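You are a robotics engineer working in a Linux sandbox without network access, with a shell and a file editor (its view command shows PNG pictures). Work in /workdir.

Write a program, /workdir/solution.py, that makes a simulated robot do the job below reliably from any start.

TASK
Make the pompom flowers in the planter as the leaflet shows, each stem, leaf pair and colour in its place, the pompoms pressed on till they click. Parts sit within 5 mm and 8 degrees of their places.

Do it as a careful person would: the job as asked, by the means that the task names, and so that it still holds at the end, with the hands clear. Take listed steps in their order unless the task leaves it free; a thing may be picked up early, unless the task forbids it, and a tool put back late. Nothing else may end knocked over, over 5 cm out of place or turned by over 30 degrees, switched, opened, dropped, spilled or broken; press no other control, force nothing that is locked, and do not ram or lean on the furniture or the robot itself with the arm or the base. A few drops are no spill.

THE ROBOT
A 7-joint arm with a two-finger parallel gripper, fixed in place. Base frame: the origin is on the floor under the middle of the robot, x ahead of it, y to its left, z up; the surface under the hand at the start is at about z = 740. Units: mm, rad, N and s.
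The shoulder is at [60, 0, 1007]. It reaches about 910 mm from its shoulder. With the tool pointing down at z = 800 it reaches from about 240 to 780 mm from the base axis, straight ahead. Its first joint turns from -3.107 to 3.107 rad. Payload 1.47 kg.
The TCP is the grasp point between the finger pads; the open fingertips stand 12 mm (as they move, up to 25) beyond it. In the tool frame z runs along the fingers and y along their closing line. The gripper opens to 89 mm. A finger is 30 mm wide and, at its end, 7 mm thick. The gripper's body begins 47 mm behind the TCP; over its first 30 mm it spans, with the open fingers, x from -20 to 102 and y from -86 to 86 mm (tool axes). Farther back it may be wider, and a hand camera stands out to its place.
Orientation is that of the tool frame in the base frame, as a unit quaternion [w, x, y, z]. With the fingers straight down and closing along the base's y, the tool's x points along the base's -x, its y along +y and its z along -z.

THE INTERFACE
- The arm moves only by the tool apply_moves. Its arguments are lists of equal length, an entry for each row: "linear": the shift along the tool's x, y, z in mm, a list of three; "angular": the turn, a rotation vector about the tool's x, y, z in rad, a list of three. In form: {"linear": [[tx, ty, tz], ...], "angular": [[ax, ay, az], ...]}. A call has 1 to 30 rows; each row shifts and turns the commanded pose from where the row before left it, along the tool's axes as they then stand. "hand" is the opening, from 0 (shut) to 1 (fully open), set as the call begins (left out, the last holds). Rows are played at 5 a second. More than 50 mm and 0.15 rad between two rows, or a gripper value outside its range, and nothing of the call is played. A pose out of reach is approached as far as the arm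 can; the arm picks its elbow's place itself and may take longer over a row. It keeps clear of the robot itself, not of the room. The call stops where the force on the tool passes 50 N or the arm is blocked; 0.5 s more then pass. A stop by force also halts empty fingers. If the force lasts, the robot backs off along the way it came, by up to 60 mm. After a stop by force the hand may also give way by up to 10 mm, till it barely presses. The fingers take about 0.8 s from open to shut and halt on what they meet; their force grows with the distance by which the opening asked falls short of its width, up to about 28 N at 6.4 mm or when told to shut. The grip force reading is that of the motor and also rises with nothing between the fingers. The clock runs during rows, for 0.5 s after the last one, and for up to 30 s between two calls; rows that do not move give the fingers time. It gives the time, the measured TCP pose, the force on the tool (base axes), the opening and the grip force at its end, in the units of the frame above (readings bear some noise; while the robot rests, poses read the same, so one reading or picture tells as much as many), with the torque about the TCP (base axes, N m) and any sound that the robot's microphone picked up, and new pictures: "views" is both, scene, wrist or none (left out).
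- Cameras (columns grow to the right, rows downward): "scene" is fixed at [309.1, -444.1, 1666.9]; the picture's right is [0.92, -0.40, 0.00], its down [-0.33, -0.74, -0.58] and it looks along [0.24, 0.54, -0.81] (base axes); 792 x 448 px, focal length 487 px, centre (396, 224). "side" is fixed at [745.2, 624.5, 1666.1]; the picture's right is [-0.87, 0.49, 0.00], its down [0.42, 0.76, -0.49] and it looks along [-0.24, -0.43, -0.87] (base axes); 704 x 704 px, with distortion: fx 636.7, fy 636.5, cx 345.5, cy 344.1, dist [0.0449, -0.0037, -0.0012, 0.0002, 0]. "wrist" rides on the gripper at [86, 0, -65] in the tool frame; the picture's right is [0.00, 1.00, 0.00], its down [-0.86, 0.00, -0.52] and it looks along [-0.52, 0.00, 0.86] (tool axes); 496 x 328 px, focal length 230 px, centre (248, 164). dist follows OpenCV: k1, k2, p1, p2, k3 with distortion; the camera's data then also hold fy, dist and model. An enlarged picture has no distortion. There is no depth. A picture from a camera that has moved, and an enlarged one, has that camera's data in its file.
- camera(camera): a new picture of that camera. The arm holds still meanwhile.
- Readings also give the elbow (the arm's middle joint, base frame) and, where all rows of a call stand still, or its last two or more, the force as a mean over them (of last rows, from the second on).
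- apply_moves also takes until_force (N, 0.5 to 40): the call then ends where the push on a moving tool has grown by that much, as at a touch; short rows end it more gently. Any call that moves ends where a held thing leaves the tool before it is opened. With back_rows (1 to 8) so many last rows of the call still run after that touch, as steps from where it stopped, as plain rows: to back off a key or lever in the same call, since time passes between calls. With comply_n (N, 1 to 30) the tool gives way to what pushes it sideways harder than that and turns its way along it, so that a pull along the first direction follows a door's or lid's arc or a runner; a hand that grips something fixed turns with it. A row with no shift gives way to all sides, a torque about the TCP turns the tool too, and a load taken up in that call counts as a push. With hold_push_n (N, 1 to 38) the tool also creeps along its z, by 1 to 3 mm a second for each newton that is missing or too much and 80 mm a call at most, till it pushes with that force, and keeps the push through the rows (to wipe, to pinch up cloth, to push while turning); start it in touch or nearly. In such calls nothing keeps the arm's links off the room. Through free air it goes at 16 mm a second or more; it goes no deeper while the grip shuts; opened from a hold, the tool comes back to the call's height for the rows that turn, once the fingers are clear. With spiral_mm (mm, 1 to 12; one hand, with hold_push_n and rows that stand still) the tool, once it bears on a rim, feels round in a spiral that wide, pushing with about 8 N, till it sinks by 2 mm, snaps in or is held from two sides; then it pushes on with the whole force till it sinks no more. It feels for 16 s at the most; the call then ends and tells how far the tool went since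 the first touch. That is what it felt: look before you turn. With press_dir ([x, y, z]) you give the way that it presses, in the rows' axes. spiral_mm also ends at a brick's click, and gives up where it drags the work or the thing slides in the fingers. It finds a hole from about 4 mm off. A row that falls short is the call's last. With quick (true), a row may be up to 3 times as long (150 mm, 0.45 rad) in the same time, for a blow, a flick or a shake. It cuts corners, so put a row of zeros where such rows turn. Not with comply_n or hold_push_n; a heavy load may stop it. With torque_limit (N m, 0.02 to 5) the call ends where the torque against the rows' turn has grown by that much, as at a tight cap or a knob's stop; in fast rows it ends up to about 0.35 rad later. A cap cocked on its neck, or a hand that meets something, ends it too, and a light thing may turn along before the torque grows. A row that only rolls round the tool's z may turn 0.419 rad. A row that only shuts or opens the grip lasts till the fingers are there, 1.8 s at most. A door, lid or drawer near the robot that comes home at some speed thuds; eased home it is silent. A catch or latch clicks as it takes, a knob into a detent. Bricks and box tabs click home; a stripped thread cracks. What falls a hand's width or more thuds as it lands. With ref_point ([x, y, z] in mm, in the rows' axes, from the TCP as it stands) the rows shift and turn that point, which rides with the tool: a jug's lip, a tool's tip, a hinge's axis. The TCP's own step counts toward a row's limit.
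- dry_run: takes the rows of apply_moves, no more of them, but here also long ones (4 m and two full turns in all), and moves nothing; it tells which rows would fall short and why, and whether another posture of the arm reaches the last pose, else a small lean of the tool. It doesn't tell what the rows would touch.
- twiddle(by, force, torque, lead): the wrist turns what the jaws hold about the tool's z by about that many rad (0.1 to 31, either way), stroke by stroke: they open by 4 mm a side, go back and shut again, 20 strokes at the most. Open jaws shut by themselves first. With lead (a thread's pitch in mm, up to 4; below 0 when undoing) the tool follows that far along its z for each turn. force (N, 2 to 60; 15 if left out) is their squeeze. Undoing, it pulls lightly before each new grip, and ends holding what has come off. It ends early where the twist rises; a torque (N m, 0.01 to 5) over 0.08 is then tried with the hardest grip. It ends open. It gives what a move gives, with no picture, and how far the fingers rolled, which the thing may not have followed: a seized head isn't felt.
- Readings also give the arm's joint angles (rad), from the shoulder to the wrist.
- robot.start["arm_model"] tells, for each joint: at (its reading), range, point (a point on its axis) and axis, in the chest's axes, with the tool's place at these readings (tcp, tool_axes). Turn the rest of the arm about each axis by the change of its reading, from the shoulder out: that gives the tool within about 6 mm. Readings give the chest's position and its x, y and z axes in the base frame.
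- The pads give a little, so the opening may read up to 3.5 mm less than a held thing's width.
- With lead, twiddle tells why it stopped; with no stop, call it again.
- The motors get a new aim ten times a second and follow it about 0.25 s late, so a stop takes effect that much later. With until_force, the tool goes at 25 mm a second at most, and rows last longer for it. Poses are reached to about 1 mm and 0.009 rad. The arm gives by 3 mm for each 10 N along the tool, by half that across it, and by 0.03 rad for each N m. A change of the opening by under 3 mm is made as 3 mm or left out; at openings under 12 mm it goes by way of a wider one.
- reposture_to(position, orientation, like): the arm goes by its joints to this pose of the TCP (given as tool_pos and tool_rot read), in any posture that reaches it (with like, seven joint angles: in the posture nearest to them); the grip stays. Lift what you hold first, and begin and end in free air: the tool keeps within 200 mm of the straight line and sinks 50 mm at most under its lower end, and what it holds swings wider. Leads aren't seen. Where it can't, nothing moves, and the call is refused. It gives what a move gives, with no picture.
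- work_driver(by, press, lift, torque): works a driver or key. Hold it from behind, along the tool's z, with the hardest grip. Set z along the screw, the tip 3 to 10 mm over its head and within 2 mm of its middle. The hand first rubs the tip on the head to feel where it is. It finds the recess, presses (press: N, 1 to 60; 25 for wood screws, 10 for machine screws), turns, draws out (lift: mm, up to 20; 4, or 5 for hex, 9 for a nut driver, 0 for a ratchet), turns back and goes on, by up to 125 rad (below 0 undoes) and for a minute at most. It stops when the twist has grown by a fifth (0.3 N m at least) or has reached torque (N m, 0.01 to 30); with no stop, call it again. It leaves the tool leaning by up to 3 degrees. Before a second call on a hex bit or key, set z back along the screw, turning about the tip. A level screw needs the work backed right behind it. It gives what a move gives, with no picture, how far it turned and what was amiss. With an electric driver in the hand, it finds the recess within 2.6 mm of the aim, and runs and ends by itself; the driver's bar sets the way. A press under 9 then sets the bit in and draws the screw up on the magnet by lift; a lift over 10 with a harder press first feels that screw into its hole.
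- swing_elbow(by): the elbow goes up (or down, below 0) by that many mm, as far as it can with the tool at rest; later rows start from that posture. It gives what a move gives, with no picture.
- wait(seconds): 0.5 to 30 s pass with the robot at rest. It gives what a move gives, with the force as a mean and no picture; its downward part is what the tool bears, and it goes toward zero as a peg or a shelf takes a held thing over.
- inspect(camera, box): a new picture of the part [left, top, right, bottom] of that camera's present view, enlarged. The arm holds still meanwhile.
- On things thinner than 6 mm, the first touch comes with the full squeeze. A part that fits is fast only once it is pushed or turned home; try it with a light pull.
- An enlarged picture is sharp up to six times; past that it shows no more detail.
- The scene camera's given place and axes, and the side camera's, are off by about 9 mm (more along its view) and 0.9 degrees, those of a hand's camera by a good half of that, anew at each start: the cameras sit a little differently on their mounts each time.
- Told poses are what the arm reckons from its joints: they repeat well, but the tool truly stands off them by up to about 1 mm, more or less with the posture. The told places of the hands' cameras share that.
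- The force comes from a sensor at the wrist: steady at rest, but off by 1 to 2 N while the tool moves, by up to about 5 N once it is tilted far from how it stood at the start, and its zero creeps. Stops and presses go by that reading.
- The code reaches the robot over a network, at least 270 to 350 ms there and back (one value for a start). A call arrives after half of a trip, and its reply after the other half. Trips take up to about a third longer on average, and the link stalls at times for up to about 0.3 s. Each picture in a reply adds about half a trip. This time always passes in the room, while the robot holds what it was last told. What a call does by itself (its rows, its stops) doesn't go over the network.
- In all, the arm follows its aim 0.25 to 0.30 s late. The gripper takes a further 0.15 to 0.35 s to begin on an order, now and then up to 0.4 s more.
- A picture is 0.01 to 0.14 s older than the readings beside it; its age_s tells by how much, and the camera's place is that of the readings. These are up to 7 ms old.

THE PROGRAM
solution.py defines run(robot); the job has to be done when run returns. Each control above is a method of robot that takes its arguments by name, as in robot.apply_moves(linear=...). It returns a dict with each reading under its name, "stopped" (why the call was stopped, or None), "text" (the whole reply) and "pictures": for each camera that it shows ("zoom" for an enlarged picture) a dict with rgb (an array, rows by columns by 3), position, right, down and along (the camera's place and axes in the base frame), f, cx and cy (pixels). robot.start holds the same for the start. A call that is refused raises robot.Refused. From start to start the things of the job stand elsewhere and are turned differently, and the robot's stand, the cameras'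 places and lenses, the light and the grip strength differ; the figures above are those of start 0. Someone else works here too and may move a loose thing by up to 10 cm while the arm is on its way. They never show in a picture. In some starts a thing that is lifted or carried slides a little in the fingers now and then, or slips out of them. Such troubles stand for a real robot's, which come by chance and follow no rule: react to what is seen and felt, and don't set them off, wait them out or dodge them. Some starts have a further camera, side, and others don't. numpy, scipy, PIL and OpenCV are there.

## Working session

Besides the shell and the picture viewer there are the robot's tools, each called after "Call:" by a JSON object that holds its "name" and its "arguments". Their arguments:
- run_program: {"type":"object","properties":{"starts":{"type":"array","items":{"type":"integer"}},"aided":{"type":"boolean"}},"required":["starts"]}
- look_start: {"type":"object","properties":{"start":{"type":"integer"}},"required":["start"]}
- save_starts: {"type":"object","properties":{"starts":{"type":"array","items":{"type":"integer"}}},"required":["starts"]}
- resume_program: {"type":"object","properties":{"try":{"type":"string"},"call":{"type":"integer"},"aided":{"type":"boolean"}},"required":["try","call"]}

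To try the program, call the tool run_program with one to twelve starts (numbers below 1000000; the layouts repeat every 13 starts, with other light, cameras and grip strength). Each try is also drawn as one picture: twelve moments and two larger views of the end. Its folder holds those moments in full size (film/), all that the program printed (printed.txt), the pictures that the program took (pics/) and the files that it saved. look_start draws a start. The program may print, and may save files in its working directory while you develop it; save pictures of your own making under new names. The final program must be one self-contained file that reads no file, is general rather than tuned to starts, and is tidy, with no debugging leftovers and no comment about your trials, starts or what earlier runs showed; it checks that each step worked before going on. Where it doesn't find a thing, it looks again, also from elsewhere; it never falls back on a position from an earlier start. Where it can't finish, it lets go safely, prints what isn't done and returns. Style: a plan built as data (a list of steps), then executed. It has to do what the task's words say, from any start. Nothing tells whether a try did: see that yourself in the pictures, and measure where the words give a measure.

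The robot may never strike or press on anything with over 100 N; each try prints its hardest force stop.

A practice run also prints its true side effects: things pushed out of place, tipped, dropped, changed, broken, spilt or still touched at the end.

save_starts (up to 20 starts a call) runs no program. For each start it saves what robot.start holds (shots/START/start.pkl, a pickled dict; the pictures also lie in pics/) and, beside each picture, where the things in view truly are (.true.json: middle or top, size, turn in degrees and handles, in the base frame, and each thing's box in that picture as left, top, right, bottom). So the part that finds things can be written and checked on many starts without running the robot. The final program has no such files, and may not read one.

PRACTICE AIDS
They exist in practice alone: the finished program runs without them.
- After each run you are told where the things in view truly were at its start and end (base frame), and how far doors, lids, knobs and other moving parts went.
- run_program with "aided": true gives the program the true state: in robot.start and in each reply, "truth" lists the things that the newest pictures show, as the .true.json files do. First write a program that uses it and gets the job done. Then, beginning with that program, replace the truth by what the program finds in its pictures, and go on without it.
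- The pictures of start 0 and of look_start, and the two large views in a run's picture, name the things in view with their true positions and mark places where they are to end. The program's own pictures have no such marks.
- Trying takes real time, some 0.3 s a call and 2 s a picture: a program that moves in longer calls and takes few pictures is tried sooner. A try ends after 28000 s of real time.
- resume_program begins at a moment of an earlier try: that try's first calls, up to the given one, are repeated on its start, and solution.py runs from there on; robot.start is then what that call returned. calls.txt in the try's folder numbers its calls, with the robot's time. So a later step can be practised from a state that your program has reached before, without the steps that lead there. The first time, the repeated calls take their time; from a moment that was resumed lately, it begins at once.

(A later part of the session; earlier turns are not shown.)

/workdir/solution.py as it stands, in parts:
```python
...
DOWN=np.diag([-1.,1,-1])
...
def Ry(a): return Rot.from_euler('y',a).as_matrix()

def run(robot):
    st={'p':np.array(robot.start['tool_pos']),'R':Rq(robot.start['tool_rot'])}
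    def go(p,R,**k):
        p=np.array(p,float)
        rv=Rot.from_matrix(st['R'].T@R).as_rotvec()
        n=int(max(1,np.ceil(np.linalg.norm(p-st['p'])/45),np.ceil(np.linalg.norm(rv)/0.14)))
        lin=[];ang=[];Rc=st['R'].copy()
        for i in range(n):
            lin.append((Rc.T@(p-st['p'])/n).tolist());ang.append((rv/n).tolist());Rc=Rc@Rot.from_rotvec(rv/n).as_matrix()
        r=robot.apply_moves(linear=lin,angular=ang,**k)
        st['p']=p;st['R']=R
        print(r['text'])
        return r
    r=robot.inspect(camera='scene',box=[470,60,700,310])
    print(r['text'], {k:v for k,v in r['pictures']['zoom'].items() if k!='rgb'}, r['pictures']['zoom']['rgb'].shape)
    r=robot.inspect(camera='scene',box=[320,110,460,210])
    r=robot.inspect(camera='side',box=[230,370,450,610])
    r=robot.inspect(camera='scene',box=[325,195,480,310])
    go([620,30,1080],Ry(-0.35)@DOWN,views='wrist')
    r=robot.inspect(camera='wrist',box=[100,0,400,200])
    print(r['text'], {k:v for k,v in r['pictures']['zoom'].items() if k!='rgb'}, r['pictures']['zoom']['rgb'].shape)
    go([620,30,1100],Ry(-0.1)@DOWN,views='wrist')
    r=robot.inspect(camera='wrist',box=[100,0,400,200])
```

Call:
{"name": "run_program", "arguments": {"starts": [0], "aided": true}}

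```text
start 0: the program ran to its end; ended at 8 s after 8 calls; force stops 0; side effects: none; picture: runs/002_start0/film.png
truly, at the start (base frame, mm): wooden planter middle [526.0, 86.0, 765.0], turned 122.0 degrees; medium stem middle [562.0, 318.0, 807.0], turned -94.0 degrees; leaf pair middle [743.0, 449.0, 756.0], turned 7.0 degrees; long stem middle [729.0, 307.0, 823.0], turned -94.0 degrees; leaf pair middle [692.0, 344.0, 756.0], turned -2.0 degrees; short stem middle [674.0, 310.0, 790.0], turned -94.0 degrees; long stem middle [506.0, 322.0, 823.0], turned -94.0 degrees; leaf pair middle [665.0, 450.0, 756.0], turned -125.0 degrees; medium stem middle [618.0, 314.0, 807.0], turned -94.0 degrees; leaf pair middle [532.0, 475.0, 756.0], turned 65.0 degrees; pompom head middle [628.0, -302.0, 766.0], turned -179.0 degrees; pompom head middle [493.0, -206.0, 766.0], turned -6.0 degrees; pompom head middle [570.0, -257.0, 766.0], turned 18.0 degrees; pompom head middle [663.0, -205.0, 766.0], turned 95.0 degrees; pompom head middle [707.0, -302.0, 766.0], turned -151.0 degrees; stem board middle [622.0, 374.0, 754.0], turned -94.0 degrees
truly, at the end (base frame, mm): wooden planter middle [526.0, 86.0, 765.0], turned 122.0 degrees; medium stem middle [562.0, 318.0, 807.0], turned -94.0 degrees; leaf pair middle [743.0, 449.0, 756.0], turned 7.0 degrees; long stem middle [729.0, 307.0, 823.0], turned -94.0 degrees; leaf pair middle [692.0, 344.0, 756.0], turned -2.0 degrees; short stem middle [674.0, 310.0, 790.0], turned -94.0 degrees; long stem middle [506.0, 322.0, 823.0], turned -94.0 degrees; leaf pair middle [665.0, 450.0, 756.0], turned -125.0 degrees; medium stem middle [618.0, 314.0, 807.0], turned -94.0 degrees; leaf pair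 middle [532.0, 475.0, 756.0], turned 65.0 degrees; pompom head middle [628.0, -302.0, 766.0], turned -179.0 degrees; pompom head middle [493.0, -206.0, 766.0], turned -6.0 degrees; pompom head middle [570.0, -257.0, 766.0], turned 18.0 degrees; pompom head middle [663.0, -205.0, 766.0], turned 95.0 degrees; pompom head middle [707.0, -302.0, 766.0], turned -151.0 degrees; flower leaflet middle [897.0, 48.0, 873.0], turned -89.0 degrees
1.79 times; it has an f, cx and cy of its own {'position': array([ 309.1, -444.1, 1666.9]), 'right': array([ 0.9156, -0.4021,  0.    ]), 'down': array([-0.3262, -0.7428, -0.5846]), 'along': array([ 0.2351,  0.5353, -0.8113]), 'f': 872.1, 'cx': 82.4, 'cy': 293.9, 'age_s': 0.105} (448, 792, 3)
t: 5.0
tool_pos: [620.1, 30.5, 1080.3]
tool_rot: [0.174, 0.002, 0.985, -0.001]
wrist_force: [0.4, 0.2, 0.0]
wrist_torque: [-0.04, 0.06, -0.01]
opening: 88.8
gripper_force: 0.1
joint angles: [0.353, 0.007, -0.291, 1.824, -0.028, 0.962, -3.063]
elbow: [114.0, 4.0, 1300.1]
joints allow a turn about the tool's z of: [6.109, 0.0]
chest position: [0.0, -0.1, 1007.1]
chest axes: [[1.0, 0.0, 0.0], [0.0, 1.0, 0.0], [0.0, 0.0, 1.0]]
1.64 times; it has an f, cx and cy of its own {'position': array([ 516.3,   32.2, 1110.9]), 'right': array([ 0.0043,  1.    , -0.0021]), 'down': array([ 0.6274, -0.001 ,  0.7786]), 'along': array([ 0.7786, -0.0046, -0.6274]), 'f': 377.8, 'cx': 244.7, 'cy': 269.0, 'age_s': 0.042} (328, 496, 3)
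t: 7.0
tool_pos: [619.4, 31.5, 1100.8]
tool_rot: [0.049, 0.002, 0.999, 0.0]
wrist_force: [0.2, 0.2, -0.3]
wrist_torque: [-0.03, 0.02, -0.01]
opening: 88.8
gripper_force: 0.1
joint angles: [-0.066, 0.22, 0.148, 1.412, -0.04, 1.415, -3.056]
elbow: [175.0, -0.0, 1282.0]
joints allow a turn about the tool's z of: [6.109, 0.0]
chest position: [-0.1, -0.1, 1007.1]
chest axes: [[1.0, 0.0, 0.0], [0.0, 1.0, 0.0], [0.0, 0.0, 1.0]]
```

```bash
cd /workdir; ls -R runs; cat runs/002_start0/calls.txt; head -c 1500 runs/002_start0/printed.txt
```

```text
runs:
002_start0

runs/002_start0:
calls.txt
film
film.png
pics
printed.txt
solution.py

runs/002_start0/film:
00_0s.png
01_0s.png
02_0s.png
03_5s.png
04_5s.png
05_5s.png
06_5s.png
07_5s.png
08_5s.png
09_8s.png
10_8s.png
11_8s.png

runs/002_start0/pics:
000_scene.json
000_scene.png
000_side.json
000_side.png
000_wrist.json
000_wrist.png
001_zoom.json
001_zoom.png
002_zoom.json
002_zoom.png
003_zoom.json
003_zoom.png
004_zoom.json
004_zoom.png
005_wrist.json
005_wrist.png
006_zoom.json
006_zoom.png
008_wrist.json
008_wrist.png
009_zoom.json
009_zoom.png
1 0.2 s inspect
2 0.7 s inspect
3 1.1 s inspect
4 1.6 s inspect
5 5.0 s apply_moves
6 5.4 s inspect
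7 7.0 s apply_moves
8 7.4 s inspect
1.79 times; it has an f, cx and cy of its own {'position': array([ 309.1, -444.1, 1666.9]), 'right': array([ 0.9156, -0.4021,  0.    ]), 'down': array([-0.3262, -0.7428, -0.5846]), 'along': array([ 0.2351,  0.5353, -0.8113]), 'f': 872.1, 'cx': 82.4, 'cy': 293.9, 'age_s': 0.105} (448, 792, 3)
t: 5.0
tool_pos: [620.1, 30.5, 1080.3]
tool_rot: [0.174, 0.002, 0.985, -0.001]
wrist_force: [0.4, 0.2, 0.0]
wrist_torque: [-0.04, 0.06, -0.01]
opening: 88.8
gripper_force: 0.1
joint angles: [0.353, 0.007, -0.291, 1.824, -0.028, 0.962, -3.063]
elbow: [114.0, 4.0, 1300.1]
joints allow a turn about the tool's z of: [6.109, 0.0]
chest position: [0.0, -0.1, 1007.1]
chest axes: [[1.0, 0.0, 0.0], [0.0, 1.0, 0.0], [0.0, 0.0, 1.0]]
1.64 times; it has an f, cx and cy of its own {'position': array([ 516.3,   32.2, 1110.9]), 'right': array([ 0.0043,  1.    , -0.0021]), 'down': array([ 0.6274, -0.001 ,  0.7786]), 'along': array([ 0.7786, -0.0046, -0.6274]), 'f': 377.8, 'cx': 244.7, 'cy': 269.0, 'age_s': 0.042} (328, 496, 3)
t: 7.0
tool_pos: [619.4, 31.5, 1100.8]
tool_rot: [0.049, 0.002, 0.999, 0.0]
wrist_force: [0.2, 0.2, -0.3]
wrist_torque: [-0.03, 0.02, -0.01]
opening: 88.8
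gripper_force: 0.1
joint angles: [-0.066, 0.22, 0.148, 1.412, -0.04, 1.415, -3.056]
elbow: [175.0, -0.0, 1282.0]
joints allow a turn about the tool's z of: [6.109, 0.0]
chest position: [-0.1, -0.1, 1007.1]
chest axes: [[1.0, 0.0, 0.0], [0.0, 1.0, 0.0], [0.0, 0.0, 1.0]]
```

View /workdir/runs/002_start0/pics/001_zoom.png

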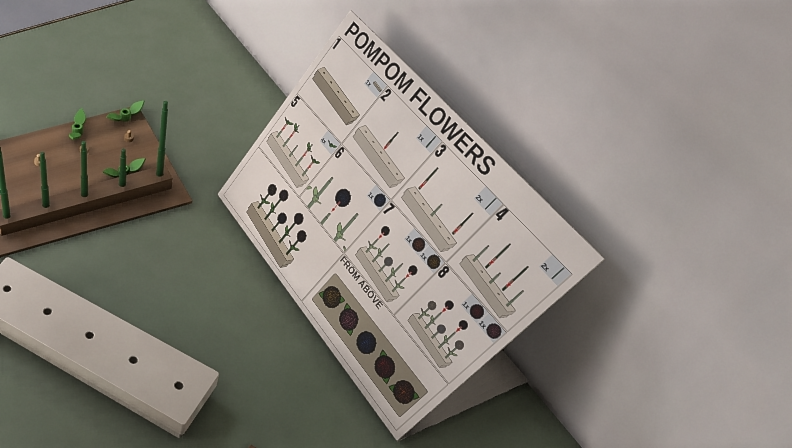

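View /workdir/runs/002_start0/pics/002_zoom.png

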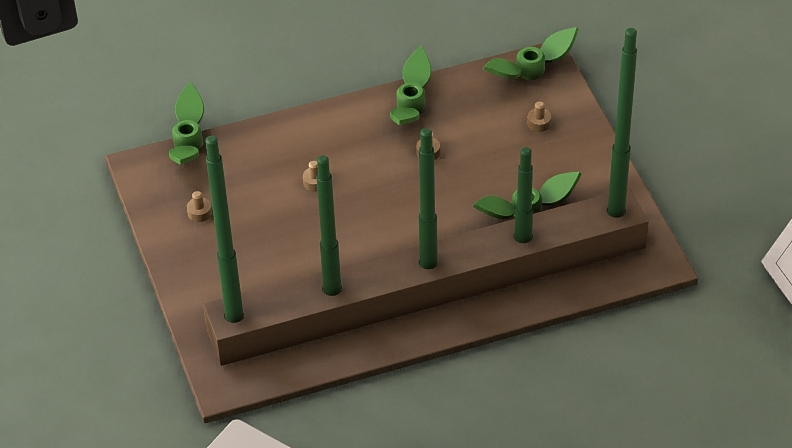

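View /workdir/runs/002_start0/pics/003_zoom.png

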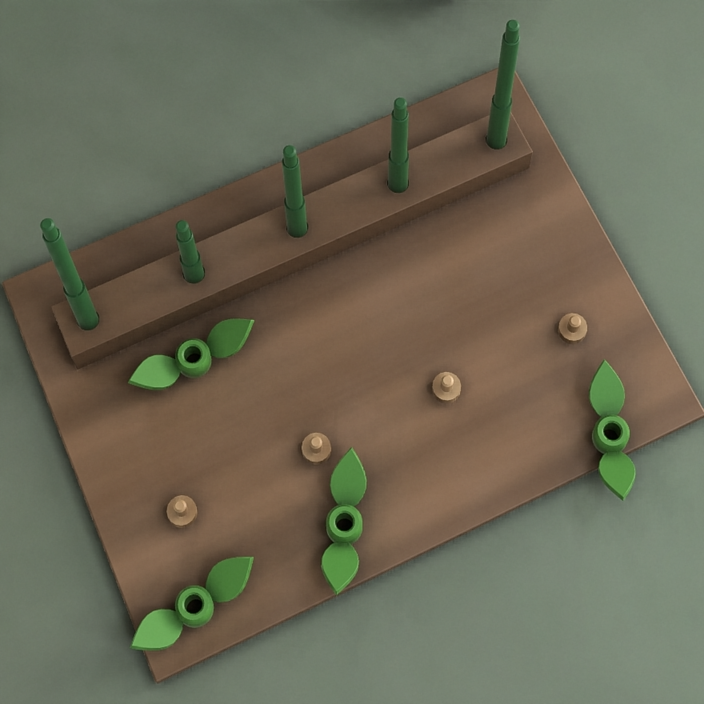

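View /workdir/runs/002_start0/pics/005_wrist.png

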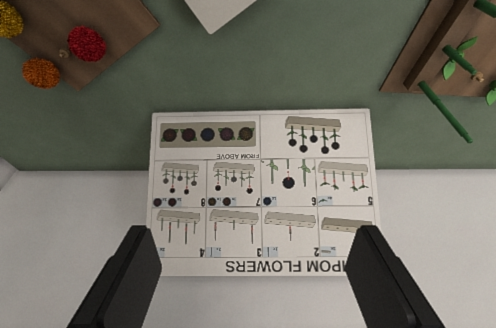

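View /workdir/runs/002_start0/pics/006_zoom.png

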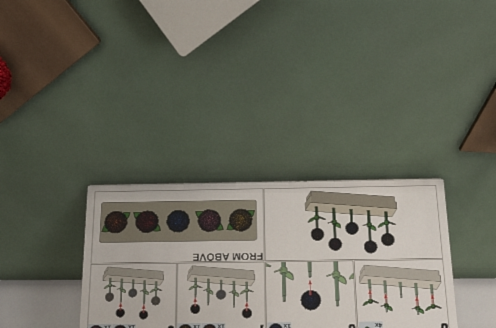

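```bash
cd /workdir; python3 - <<'EOF'
s=open('solution.py').read()
i=s.index("    r=robot.inspect(camera='scene',box=[470")
s=s[:i]+'''
    go([620,30,1080],Ry(-0.35)@DOWN,views='wrist')
    for b in ([150,108,266,162],[258,105,374,162],[145,157,215,210],[200,157,270,210],[255,157,325,210],[305,157,380,210],[145,203,262,262],[258,203,375,262],[155,115,215,152],[200,115,260,152]):
        r=robot.inspect(camera='wrist',box=b)
'''
open('solution.py','w').write(s)
EOF
```

```text
(no output)
```

Call:
{"name": "run_program", "arguments": {"starts": [0]}}

```text
start 0: the program ran to its end; ended at 8 s after 11 calls; force stops 0; side effects: none; picture: runs/003_start0/film.png
truly, at the start (base frame, mm): wooden planter middle [526.0, 86.0, 765.0], turned 122.0 degrees; medium stem middle [562.0, 318.0, 807.0], turned -94.0 degrees; leaf pair middle [743.0, 449.0, 756.0], turned 7.0 degrees; long stem middle [729.0, 307.0, 823.0], turned -94.0 degrees; leaf pair middle [692.0, 344.0, 756.0], turned -2.0 degrees; short stem middle [674.0, 310.0, 790.0], turned -94.0 degrees; long stem middle [506.0, 322.0, 823.0], turned -94.0 degrees; leaf pair middle [665.0, 450.0, 756.0], turned -125.0 degrees; medium stem middle [618.0, 314.0, 807.0], turned -94.0 degrees; leaf pair middle [532.0, 475.0, 756.0], turned 65.0 degrees; pompom head middle [628.0, -302.0, 766.0], turned -179.0 degrees; pompom head middle [493.0, -206.0, 766.0], turned -6.0 degrees; pompom head middle [570.0, -257.0, 766.0], turned 18.0 degrees; pompom head middle [663.0, -205.0, 766.0], turned 95.0 degrees; pompom head middle [707.0, -302.0, 766.0], turned -151.0 degrees; stem board middle [622.0, 374.0, 754.0], turned -94.0 degrees
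truly, at the end (base frame, mm): wooden planter middle [526.0, 86.0, 765.0], turned 122.0 degrees; medium stem middle [562.0, 318.0, 807.0], turned -94.0 degrees; leaf pair middle [743.0, 449.0, 756.0], turned 7.0 degrees; long stem middle [729.0, 307.0, 823.0], turned -94.0 degrees; leaf pair middle [692.0, 344.0, 756.0], turned -2.0 degrees; short stem middle [674.0, 310.0, 790.0], turned -94.0 degrees; long stem middle [506.0, 322.0, 823.0], turned -94.0 degrees; leaf pair middle [665.0, 450.0, 756.0], turned -125.0 degrees; medium stem middle [618.0, 314.0, 807.0], turned -94.0 degrees; leaf pair middle [532.0, 475.0, 756.0], turned 65.0 degrees; pompom head middle [628.0, -302.0, 766.0], turned -179.0 degrees; pompom head middle [493.0, -206.0, 766.0], turned -6.0 degrees; pompom head middle [570.0, -257.0, 766.0], turned 18.0 degrees; pompom head middle [663.0, -205.0, 766.0], turned 95.0 degrees; pompom head middle [707.0, -302.0, 766.0], turned -151.0 degrees; flower leaflet middle [897.0, 48.0, 873.0], turned -89.0 degrees
t: 3.0
tool_pos: [620.1, 30.2, 1079.9]
tool_rot: [0.175, 0.001, 0.985, -0.002]
wrist_force: [0.9, 0.3, -0.1]
wrist_torque: [-0.04, 0.11, -0.02]
opening: 88.8
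gripper_force: 0.1
joint angles: [0.353, 0.005, -0.291, 1.829, -0.028, 0.956, -3.065]
elbow: [114.0, 4.0, 1300.1]
joints allow a turn about the tool's z of: [6.109, 0.0]
chest position: [0.0, -0.1, 1007.1]
chest axes: [[1.0, 0.0, 0.0], [0.0, 1.0, 0.0], [0.0, 0.0, 1.0]]
```

```bash
cd /workdir; ls runs/003_start0/pics; python3 -c "
from PIL import Image
import glob
fs=sorted(glob.glob('runs/003_start0/pics/*zoom.png'))
ims=[Image.open(f).rotate(180).resize((744,492),Image.LANCZOS) for f in fs]
for name,idx in (('a',[1,0,9,8]),('b',[5,4,3,2,7,6])):
    W=Image.new('RGB',(744*2,492*(len(idx)//2)))
    for k,i in enumerate(idx): W.paste(ims[i],(744*(k%2),492*(k//2)))
    W.save(f'v/leaf_{name}.png')
"
```

```text
000_scene.json
000_scene.png
000_side.json
000_side.png
000_wrist.json
000_wrist.png
001_wrist.json
001_wrist.png
002_zoom.json
002_zoom.png
003_zoom.json
003_zoom.png
004_zoom.json
004_zoom.png
005_zoom.json
005_zoom.png
007_zoom.json
007_zoom.png
008_zoom.json
008_zoom.png
009_zoom.json
009_zoom.png
010_zoom.json
010_zoom.png
011_zoom.json
011_zoom.png
012_zoom.json
012_zoom.png
```

View /workdir/v/leaf_a.png

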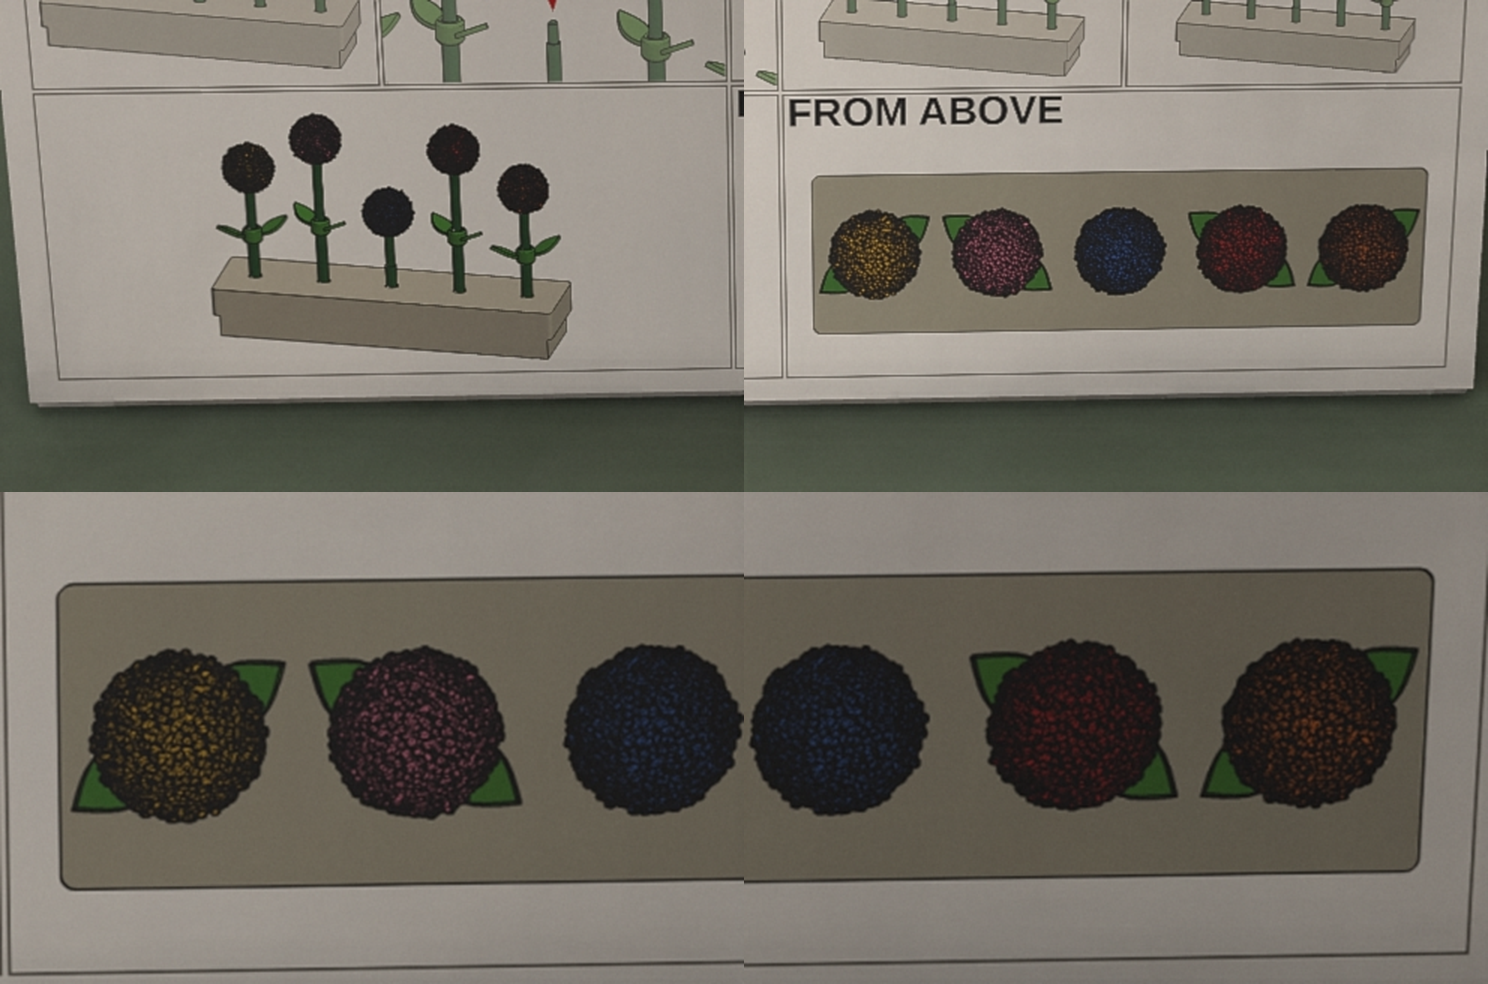

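View /workdir/v/leaf_b.png

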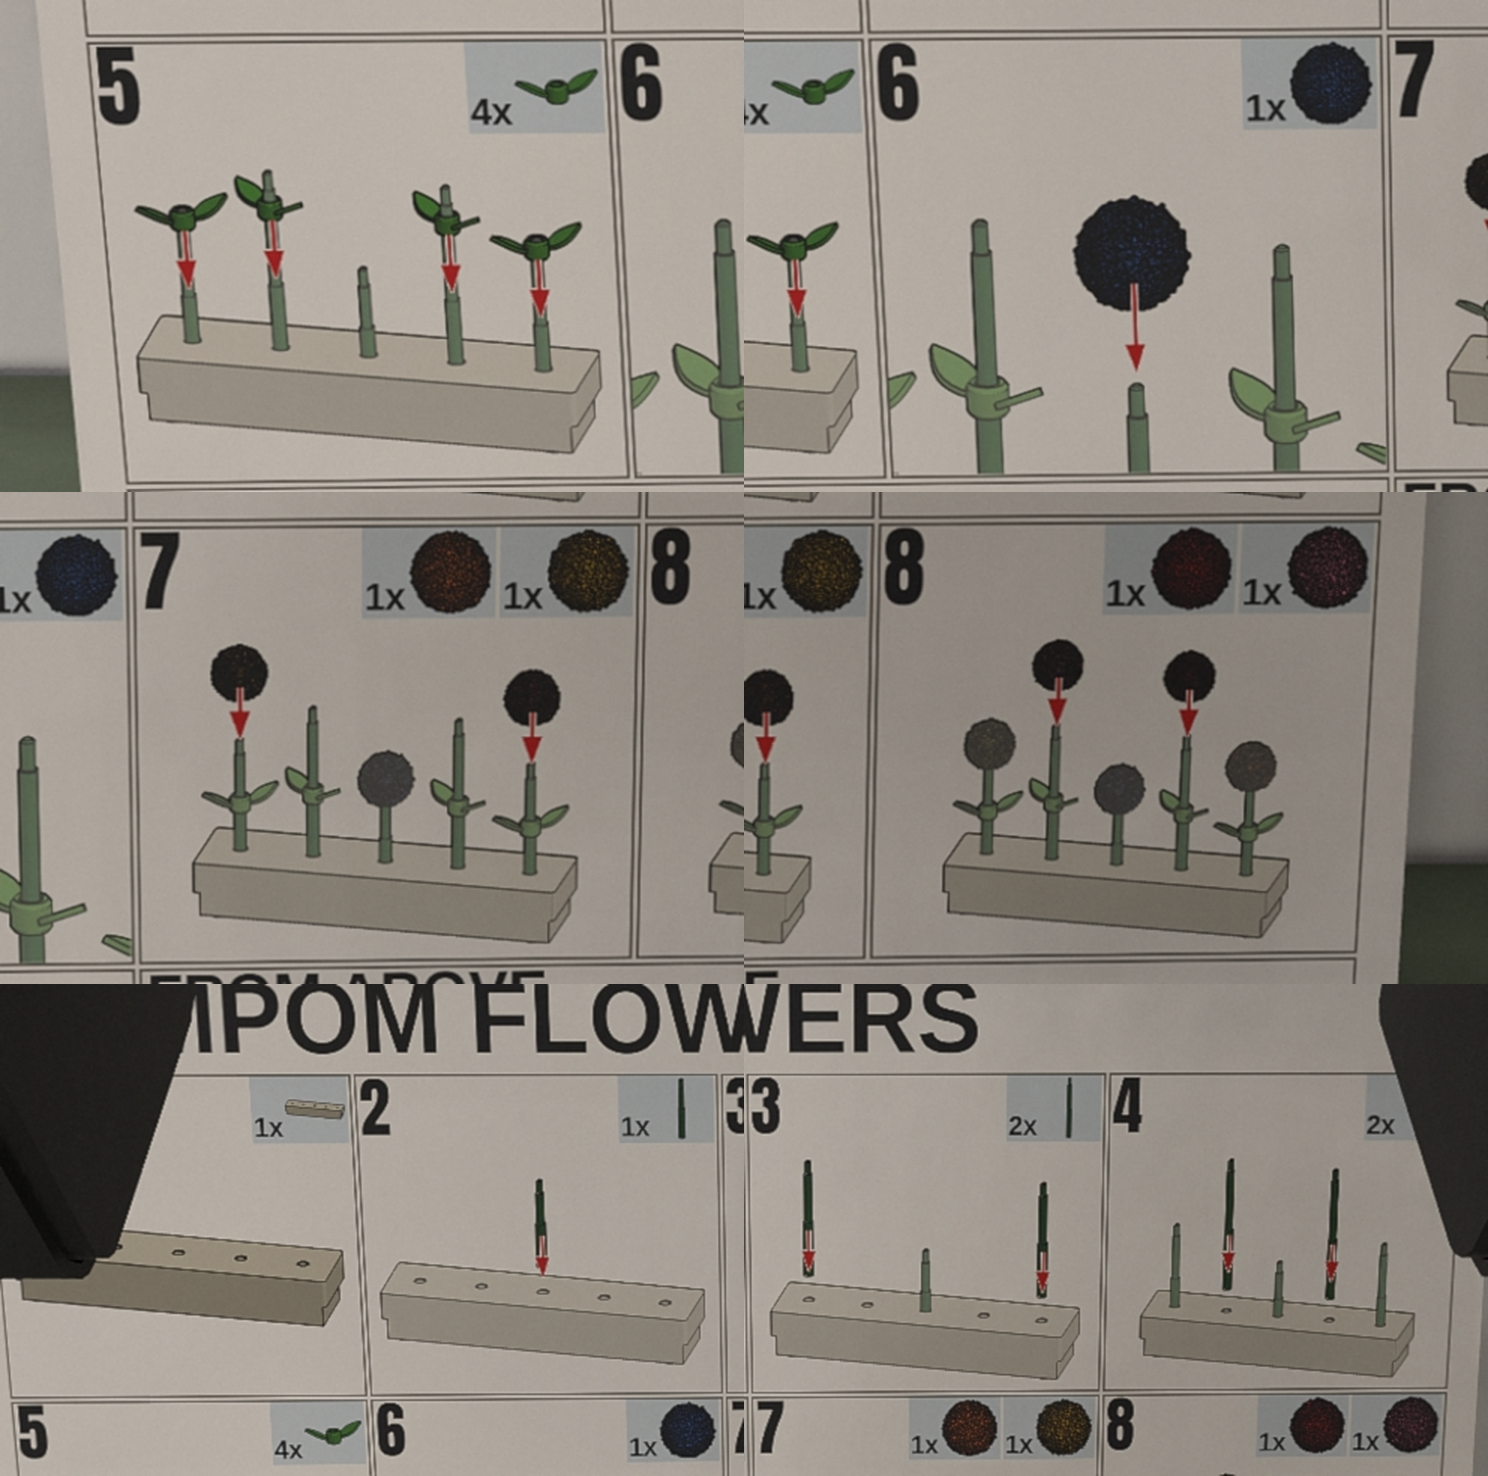

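```bash
cd /workdir; cat > explore_head.py <<'EOF'
import numpy as np, pickle
from scipy.spatial.transform import Rotation as Rot
from PIL import Image

def Rq(q): return Rot.from_quat([q[1],q[2],q[3],q[0]]).as_matrix()
DOWN=np.diag([-1.,1,-1])
def Rz(a): return Rot.from_euler('z',a).as_matrix()
def Ry(a): return Rot.from_euler('y',a).as_matrix()
def Rx(a): return Rot.from_euler('x',a).as_matrix()
def proj(c,p):
    d=np.array(p,float)-c['position']; z=d@c['along']
    return np.array([c['cx']+c['f']*(d@c['right'])/z,c['cy']+c['f']*(d@c['down'])/z]),z
class Arm:
    def __init__(s,robot):
        s.r=robot; s.p=np.array(robot.start['tool_pos']); s.R=Rq(robot.start['tool_rot']); s.last=robot.start; s.log=[]
    def go(s,p,R=None,step=45,**k):
        R=s.R if R is None else R
        p=np.array(p,float)
        rv=Rot.from_matrix(s.R.T@R).as_rotvec()
        n=int(max(1,np.ceil(np.linalg.norm(p-s.p)/step),np.ceil(np.linalg.norm(rv)/0.14)))
        lin=[];ang=[];Rc=s.R.copy()
        for i in range(n):
            lin.append((Rc.T@(p-s.p)/n).tolist());ang.append((rv/n).tolist());Rc=Rc@Rot.from_rotvec(rv/n).as_matrix()
        r=s.r.apply_moves(linear=lin,angular=ang,**k)
        s.p=p;s.R=R;s.last=r
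        return r
    def zoom(s,cam,p,half):
        if cam=='wrist':
            T=Rq(s.last['tool_rot']);c=dict(position=np.array(s.last['tool_pos'])+T@[86,0,-65],right=T@[0,1,0],down=T@[-.856,0,-.517],along=T@[-.517,0,.856],f=230.4,cx=248,cy=164);W,H=496,328
        else:
            c=s.r.start['pictures'][cam];H,W=c['rgb'].shape[:2]
        u,z=proj(c,p);h=half*c['f']/z;w=h*W/H
        b=[max(0,u[0]-w),max(0,u[1]-h),min(W,u[0]+w),min(H,u[1]+h)]
        r=s.r.inspect(camera=cam,box=[int(round(x)) for x in b])
        s.log.append((s.last['tool_pos'],s.last['tool_rot'],r['pictures']['zoom']))
        return r
    def save(s): pickle.dump(s.log,open('log.pkl','wb'))
def things(r,name): 
    t=r['truth']
    t=t['things'] if isinstance(t,dict) else t
    return [x for x in t if x['name']==name]
EOF
cat explore_head.py > solution.py; cat >> solution.py <<'EOF'
def run(robot):
    a=Arm(robot)
    r=a.go([560,0,1080],Ry(-0.35)@DOWN,views='wrist')
    L=things(r,'flower leaflet')[0]
    print(L)
    c=np.array(L['centre'])
    r=a.go([620,c[1]-20,1080],Ry(-0.35)@DOWN)
    a.zoom('wrist',c+[-50,-100,-88],70)
EOF
```

```text
(no output)
```

Call:
{"name": "run_program", "arguments": {"starts": [1,4,7,22], "aided": true}}

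```text
start 1: the program ran to its end; ended at 5 s after 3 calls; force stops 0; side effects: none; picture: runs/004_start1/film.png
truly, at the start (base frame, mm): wooden planter middle [573.0, -73.0, 765.0], turned 21.0 degrees; medium stem middle [566.0, 232.0, 807.0], turned -90.0 degrees; leaf pair middle [649.0, 302.0, 755.0], turned 166.0 degrees; long stem middle [734.0, 231.0, 823.0], turned -90.0 degrees; leaf pair middle [648.0, 160.0, 749.0], turned -176.0 degrees; short stem middle [678.0, 231.0, 790.0], turned -90.0 degrees; long stem middle [510.0, 232.0, 823.0], turned -90.0 degrees; leaf pair middle [584.0, 379.0, 756.0], turned 94.0 degrees; medium stem middle [622.0, 231.0, 807.0], turned -90.0 degrees; leaf pair middle [506.0, 300.0, 756.0], turned 28.0 degrees; pompom head middle [571.0, -395.0, 766.0], turned -156.0 degrees; pompom head middle [706.0, -429.0, 766.0], turned 89.0 degrees; pompom head middle [673.0, -248.0, 766.0], turned -77.0 degrees; pompom head middle [615.0, -305.0, 766.0], turned -39.0 degrees; pompom head middle [467.0, -421.0, 766.0], turned -141.0 degrees; stem board middle [623.0, 291.0, 754.0], turned -90.0 degrees
truly, at the end (base frame, mm): wooden planter middle [573.0, -73.0, 765.0], turned 21.0 degrees; medium stem middle [566.0, 232.0, 807.0], turned -90.0 degrees; leaf pair middle [649.0, 302.0, 755.0], turned 166.0 degrees; long stem middle [734.0, 231.0, 823.0], turned -90.0 degrees; leaf pair middle [648.0, 160.0, 749.0], turned -176.0 degrees; short stem middle [678.0, 231.0, 790.0], turned -90.0 degrees; long stem middle [510.0, 232.0, 823.0], turned -90.0 degrees; leaf pair middle [584.0, 379.0, 756.0], turned 94.0 degrees; medium stem middle [622.0, 231.0, 807.0], turned -90.0 degrees; leaf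 pair middle [506.0, 300.0, 756.0], turned 28.0 degrees; pompom head middle [571.0, -395.0, 766.0], turned -156.0 degrees; pompom head middle [706.0, -429.0, 766.0], turned 89.0 degrees; pompom head middle [673.0, -248.0, 766.0], turned -77.0 degrees; pompom head middle [615.0, -305.0, 766.0], turned -39.0 degrees; pompom head middle [467.0, -421.0, 766.0], turned -141.0 degrees; flower leaflet middle [891.0, -35.0, 873.0], turned -88.0 degrees
{'name': 'flower leaflet', 'centre': [891.0, -35.0, 873.0], 'size': [420.0, 193.0, 265.0], 'yaw': -88.0, 'tilt': 0, 'foot_top_z': [740.0, 1005.0]}

start 4: the program crashed; ended at 2 s after 1 calls; force stops 0; side effects: none; picture: runs/004_start4/film.png
truly, at the start (base frame, mm): wooden planter middle [493.0, -163.0, 765.0], turned -176.0 degrees; medium stem middle [570.0, 104.0, 807.0], turned -70.0 degrees; leaf pair middle [469.0, 264.0, 749.0], turned 26.0 degrees; long stem middle [728.0, 160.0, 823.0], turned -70.0 degrees; leaf pair middle [716.0, 263.0, 756.0], turned -84.0 degrees; short stem middle [675.0, 142.0, 790.0], turned -70.0 degrees; long stem middle [517.0, 86.0, 823.0], turned -70.0 degrees; leaf pair middle [572.0, 38.0, 749.0], turned -163.0 degrees; medium stem middle [623.0, 123.0, 807.0], turned -70.0 degrees; leaf pair middle [633.0, 269.0, 756.0], turned 121.0 degrees; pompom head middle [611.0, -338.0, 766.0], turned -163.0 degrees; pompom head middle [502.0, -388.0, 766.0], turned -166.0 degrees; pompom head middle [604.0, -413.0, 766.0], turned 174.0 degrees; pompom head middle [491.0, -631.0, 761.0], turned 175.0 degrees; pompom head middle [692.0, -417.0, 766.0], turned 133.0 degrees; pompom board middle [613.0, -421.0, 750.0], turned -93.0 degrees
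truly, at the end (base frame, mm): wooden planter middle [493.0, -163.0, 765.0], turned -176.0 degrees; medium stem middle [570.0, 104.0, 807.0], turned -70.0 degrees; leaf pair middle [469.0, 264.0, 749.0], turned 26.0 degrees; long stem middle [728.0, 160.0, 823.0], turned -70.0 degrees; leaf pair middle [716.0, 263.0, 756.0], turned -84.0 degrees; short stem middle [675.0, 142.0, 790.0], turned -70.0 degrees; long stem middle [517.0, 86.0, 823.0], turned -70.0 degrees; leaf pair middle [572.0, 38.0, 749.0], turned -163.0 degrees; medium stem middle [623.0, 123.0, 807.0], turned -70.0 degrees; leaf pair middle [633.0, 269.0, 756.0], turned 121.0 degrees; pompom head middle [611.0, -338.0, 766.0], turned -163.0 degrees; pompom head middle [502.0, -388.0, 766.0], turned -166.0 degrees; pompom head middle [604.0, -413.0, 766.0], turned 174.0 degrees; pompom head middle [491.0, -631.0, 761.0], turned 175.0 degrees; pompom head middle [692.0, -417.0, 766.0], turned 133.0 degrees; stem board middle [602.0, 179.0, 754.0], turned -70.0 degrees
Traceback (most recent call last):
  File "solution.py", line 45, in run
    L=things(r,'flower leaflet')[0]
      ~~~~~~~~~~~~~~~~~~~~~~~~~~^^^
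IndexError: list index out of range

start 7: the program crashed; ended at 4 s after 1 calls; force stops 0; side effects: none; picture: runs/004_start7/film.png
truly, at the start (base frame, mm): wooden planter middle [497.0, 33.0, 765.0], turned 173.0 degrees; medium stem middle [556.0, 306.0, 807.0], turned -80.0 degrees; leaf pair middle [543.0, 359.0, 756.0], turned -10.0 degrees; long stem middle [721.0, 337.0, 823.0], turned -80.0 degrees; leaf pair middle [612.0, 442.0, 756.0], turned -126.0 degrees; short stem middle [666.0, 327.0, 790.0], turned -80.0 degrees; long stem middle [501.0, 296.0, 823.0], turned -80.0 degrees; leaf pair middle [499.0, 451.0, 756.0], turned -89.0 degrees; medium stem middle [611.0, 317.0, 807.0], turned -80.0 degrees; leaf pair middle [673.0, 271.0, 750.0], turned 35.0 degrees; pompom head middle [749.0, -201.0, 766.0], turned 98.0 degrees; pompom head middle [488.0, -299.0, 766.0], turned 143.0 degrees; pompom head middle [778.0, -55.0, 761.0], turned 108.0 degrees; pompom head middle [609.0, -246.0, 766.0], turned 148.0 degrees; pompom head middle [627.0, -449.0, 761.0], turned 145.0 degrees
truly, at the end (base frame, mm): wooden planter middle [497.0, 33.0, 765.0], turned 173.0 degrees; medium stem middle [556.0, 306.0, 807.0], turned -80.0 degrees; leaf pair middle [543.0, 359.0, 756.0], turned -10.0 degrees; long stem middle [721.0, 337.0, 823.0], turned -80.0 degrees; leaf pair middle [612.0, 442.0, 756.0], turned -126.0 degrees; short stem middle [666.0, 327.0, 790.0], turned -80.0 degrees; long stem middle [501.0, 296.0, 823.0], turned -80.0 degrees; leaf pair middle [499.0, 451.0, 756.0], turned -89.0 degrees; medium stem middle [611.0, 317.0, 807.0], turned -80.0 degrees; leaf pair middle [673.0, 271.0, 750.0], turned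 35.0 degrees; pompom head middle [749.0, -201.0, 766.0], turned 98.0 degrees; pompom head middle [488.0, -299.0, 766.0], turned 143.0 degrees; pompom head middle [778.0, -55.0, 761.0], turned 108.0 degrees; pompom head middle [609.0, -246.0, 766.0], turned 148.0 degrees; pompom head middle [627.0, -449.0, 761.0], turned 145.0 degrees; pompom board middle [616.0, -240.0, 750.0], turned -90.0 degrees
Traceback (most recent call last):
  File "solution.py", line 45, in run
    L=things(r,'flower leaflet')[0]
      ~~~~~~~~~~~~~~~~~~~~~~~~~~^^^
IndexError: list index out of range

start 22: the program ran to its end; ended at 6 s after 3 calls; force stops 0; side effects: none; picture: runs/004_start22/film.png
truly, at the start (base frame, mm): wooden planter middle [536.0, -3.0, 765.0], turned 152.0 degrees; medium stem middle [554.0, 206.0, 807.0], turned -87.0 degrees; leaf pair middle [557.0, 127.0, 749.0], turned -172.0 degrees; long stem middle [722.0, 216.0, 823.0], turned -87.0 degrees; leaf pair middle [640.0, 387.0, 752.0], turned -69.0 degrees; short stem middle [666.0, 213.0, 790.0], turned -87.0 degrees; long stem middle [498.0, 203.0, 823.0], turned -87.0 degrees; leaf pair middle [532.0, 369.0, 756.0], turned 95.0 degrees; medium stem middle [610.0, 210.0, 807.0], turned -87.0 degrees; leaf pair middle [732.0, 346.0, 756.0], turned -153.0 degrees; pompom head middle [517.0, -338.0, 766.0], turned -41.0 degrees; pompom head middle [574.0, -169.0, 761.0], turned 172.0 degrees; pompom head middle [632.0, -402.0, 766.0], turned -24.0 degrees; pompom head middle [791.0, -343.0, 760.0], turned -18.0 degrees; pompom head middle [501.0, -437.0, 766.0], turned 135.0 degrees; stem board middle [606.0, 270.0, 754.0], turned -87.0 degrees
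truly, at the end (base frame, mm): wooden planter middle [536.0, -3.0, 765.0], turned 152.0 degrees; medium stem middle [554.0, 206.0, 807.0], turned -87.0 degrees; leaf pair middle [557.0, 127.0, 749.0], turned -172.0 degrees; long stem middle [722.0, 216.0, 823.0], turned -87.0 degrees; leaf pair middle [640.0, 387.0, 752.0], turned -69.0 degrees; short stem middle [666.0, 213.0, 790.0], turned -87.0 degrees; long stem middle [498.0, 203.0, 823.0], turned -87.0 degrees; leaf pair middle [532.0, 369.0, 756.0], turned 95.0 degrees; medium stem middle [610.0, 210.0, 807.0], turned -87.0 degrees; leaf pair middle [732.0, 346.0, 756.0], turned -153.0 degrees; pompom head middle [517.0, -338.0, 766.0], turned -41.0 degrees; pompom head middle [574.0, -169.0, 761.0], turned 172.0 degrees; pompom head middle [632.0, -402.0, 766.0], turned -24.0 degrees; pompom head middle [791.0, -343.0, 760.0], turned -18.0 degrees; pompom head middle [501.0, -437.0, 766.0], turned 135.0 degrees; flower leaflet middle [882.0, -9.0, 873.0], turned -91.0 degrees
{'name': 'flower leaflet', 'centre': [882.0, -9.0, 873.0], 'size': [420.0, 193.0, 265.0], 'yaw': -91.0, 'tilt': 0, 'foot_top_z': [740.0, 1005.0]}
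```

```bash
cd /workdir; ls runs/004_start1/pics runs/004_start22/pics; python3 -c "
from PIL import Image
import glob,json
fs=sorted(glob.glob('runs/004_start*/pics/*zoom.png'))
ims=[Image.open(f).rotate(180).resize((744,492),Image.LANCZOS) for f in fs]
W=Image.new('RGB',(744*2,492))
for k,i in enumerate(ims): W.paste(i,(744*(k%2),492*(k//2)))
W.save('v/a.png')
for i in range(13):
    T={}
    for c in ('scene','side','wrist'):
        for t in json.load(open(f'shots/{i}/pics/000_{c}.true.json'))['things']:
            T[(t['name'],tuple(t['centre']))]=t
    print(i,[(k[0][:4],T[k]['tilt'],T[k]['foot_top_z']) for k in sorted(T) if ('leaf p' in k[0] or 'pompom h' in k[0]) and (T[k]['tilt'] or T[k]['foot_top_z'][0] not in (740,746))])
"
```

```text
runs/004_start1/pics:
000_scene.json
000_scene.png
000_side.json
000_side.png
000_wrist.json
000_wrist.png
001_wrist.json
001_wrist.png
003_zoom.json
003_zoom.png

runs/004_start22/pics:
000_scene.json
000_scene.png
000_side.json
000_side.png
000_wrist.json
000_wrist.png
001_wrist.json
001_wrist.png
004_zoom.json
004_zoom.png
0 []
1 [('leaf', 89, [740.0, 757.0]), ('leaf', 89, [746.0, 763.0])]
2 [('pomp', 60, [733.0, 800.0])]
3 []
4 [('leaf', 89, [740.0, 757.0]), ('leaf', 89, [740.0, 757.0]), ('pomp', 90, [733.0, 789.0])]
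5 [('leaf', 89, [740.0, 757.0]), ('leaf', 4, [738.0, 764.0])]
6 [('pomp', 90, [731.0, 790.0]), ('pomp', 120, [725.0, 796.0])]
7 [('pomp', 90, [735.0, 786.0]), ('pomp', 91, [733.0, 788.0])]
8 [('pomp', 90, [732.0, 790.0]), ('pomp', 59, [726.0, 795.0]), ('pomp', 59, [728.0, 793.0]), ('pomp', 147, [730.0, 792.0])]
9 [('leaf', 139, [735.0, 762.0]), ('leaf', 28, [727.0, 778.0]), ('pomp', 90, [735.0, 786.0]), ('pomp', 180, [740.0, 781.0])]
10 [('pomp', 90, [735.0, 786.0])]
11 [('leaf', 89, [740.0, 757.0]), ('leaf', 89, [740.0, 757.0]), ('pomp', 180, [740.0, 781.0])]
12 [('pomp', 90, [731.0, 790.0])]
```

View /workdir/v/a.png

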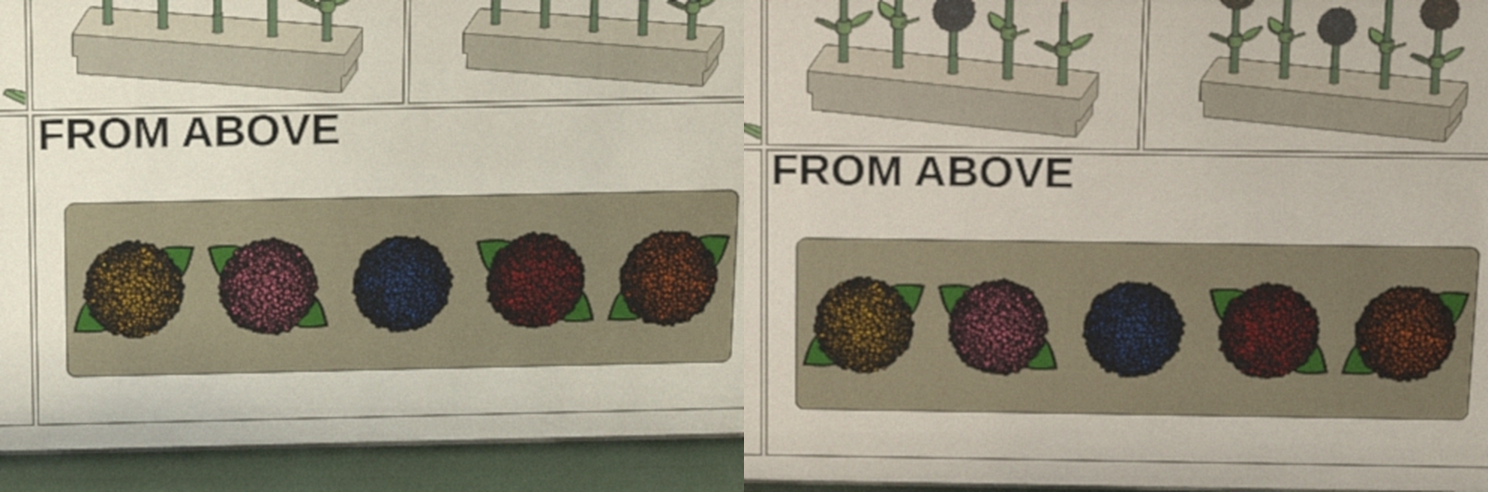

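```bash
cd /workdir; cat explore_head.py > solution.py; cat >> solution.py <<'EOF'
def run(robot):
    a=Arm(robot)
    T=things(robot.start,'pompom head')+things(robot.start,'leaf pair')
    print(things(robot.start,'pompom head')[0])
    a.go([450,-150,1050],DOWN,hand=1)
    for t in T:
        if t['tilt']==0: continue
        c=np.array(t['centre'])
        print(t['name'],c,t['tilt'],t['yaw'],t['size'])
        az=np.arctan2(c[1],c[0])
        a.go([a.p[0],a.p[1],960])
        a.go([c[0],c[1],960],Rz(az)@DOWN)
        R=Rz(az)@DOWN
        a.go(c+[0,0,90],R); a.zoom('wrist',c,38)
        R=Rz(az)@Ry(0.3)@DOWN
        a.go(c+[0,0,120]+Rz(az)@[-10,0,0],R); a.zoom('wrist',c,38)
        if t['name']=='pompom head':
            R=Rz(az)@Ry(-0.5)@DOWN
            a.go(c+R@[0,0,-70],R); a.zoom('wrist',c,38)
        else:
            R=Rz(az+(1.2 if c[1]<200 else -1.2)*-1)@DOWN
            a.go(c+[0,0,160],R); a.zoom('wrist',c,38)
    a.save()
EOF
```

```text
(no output)
```

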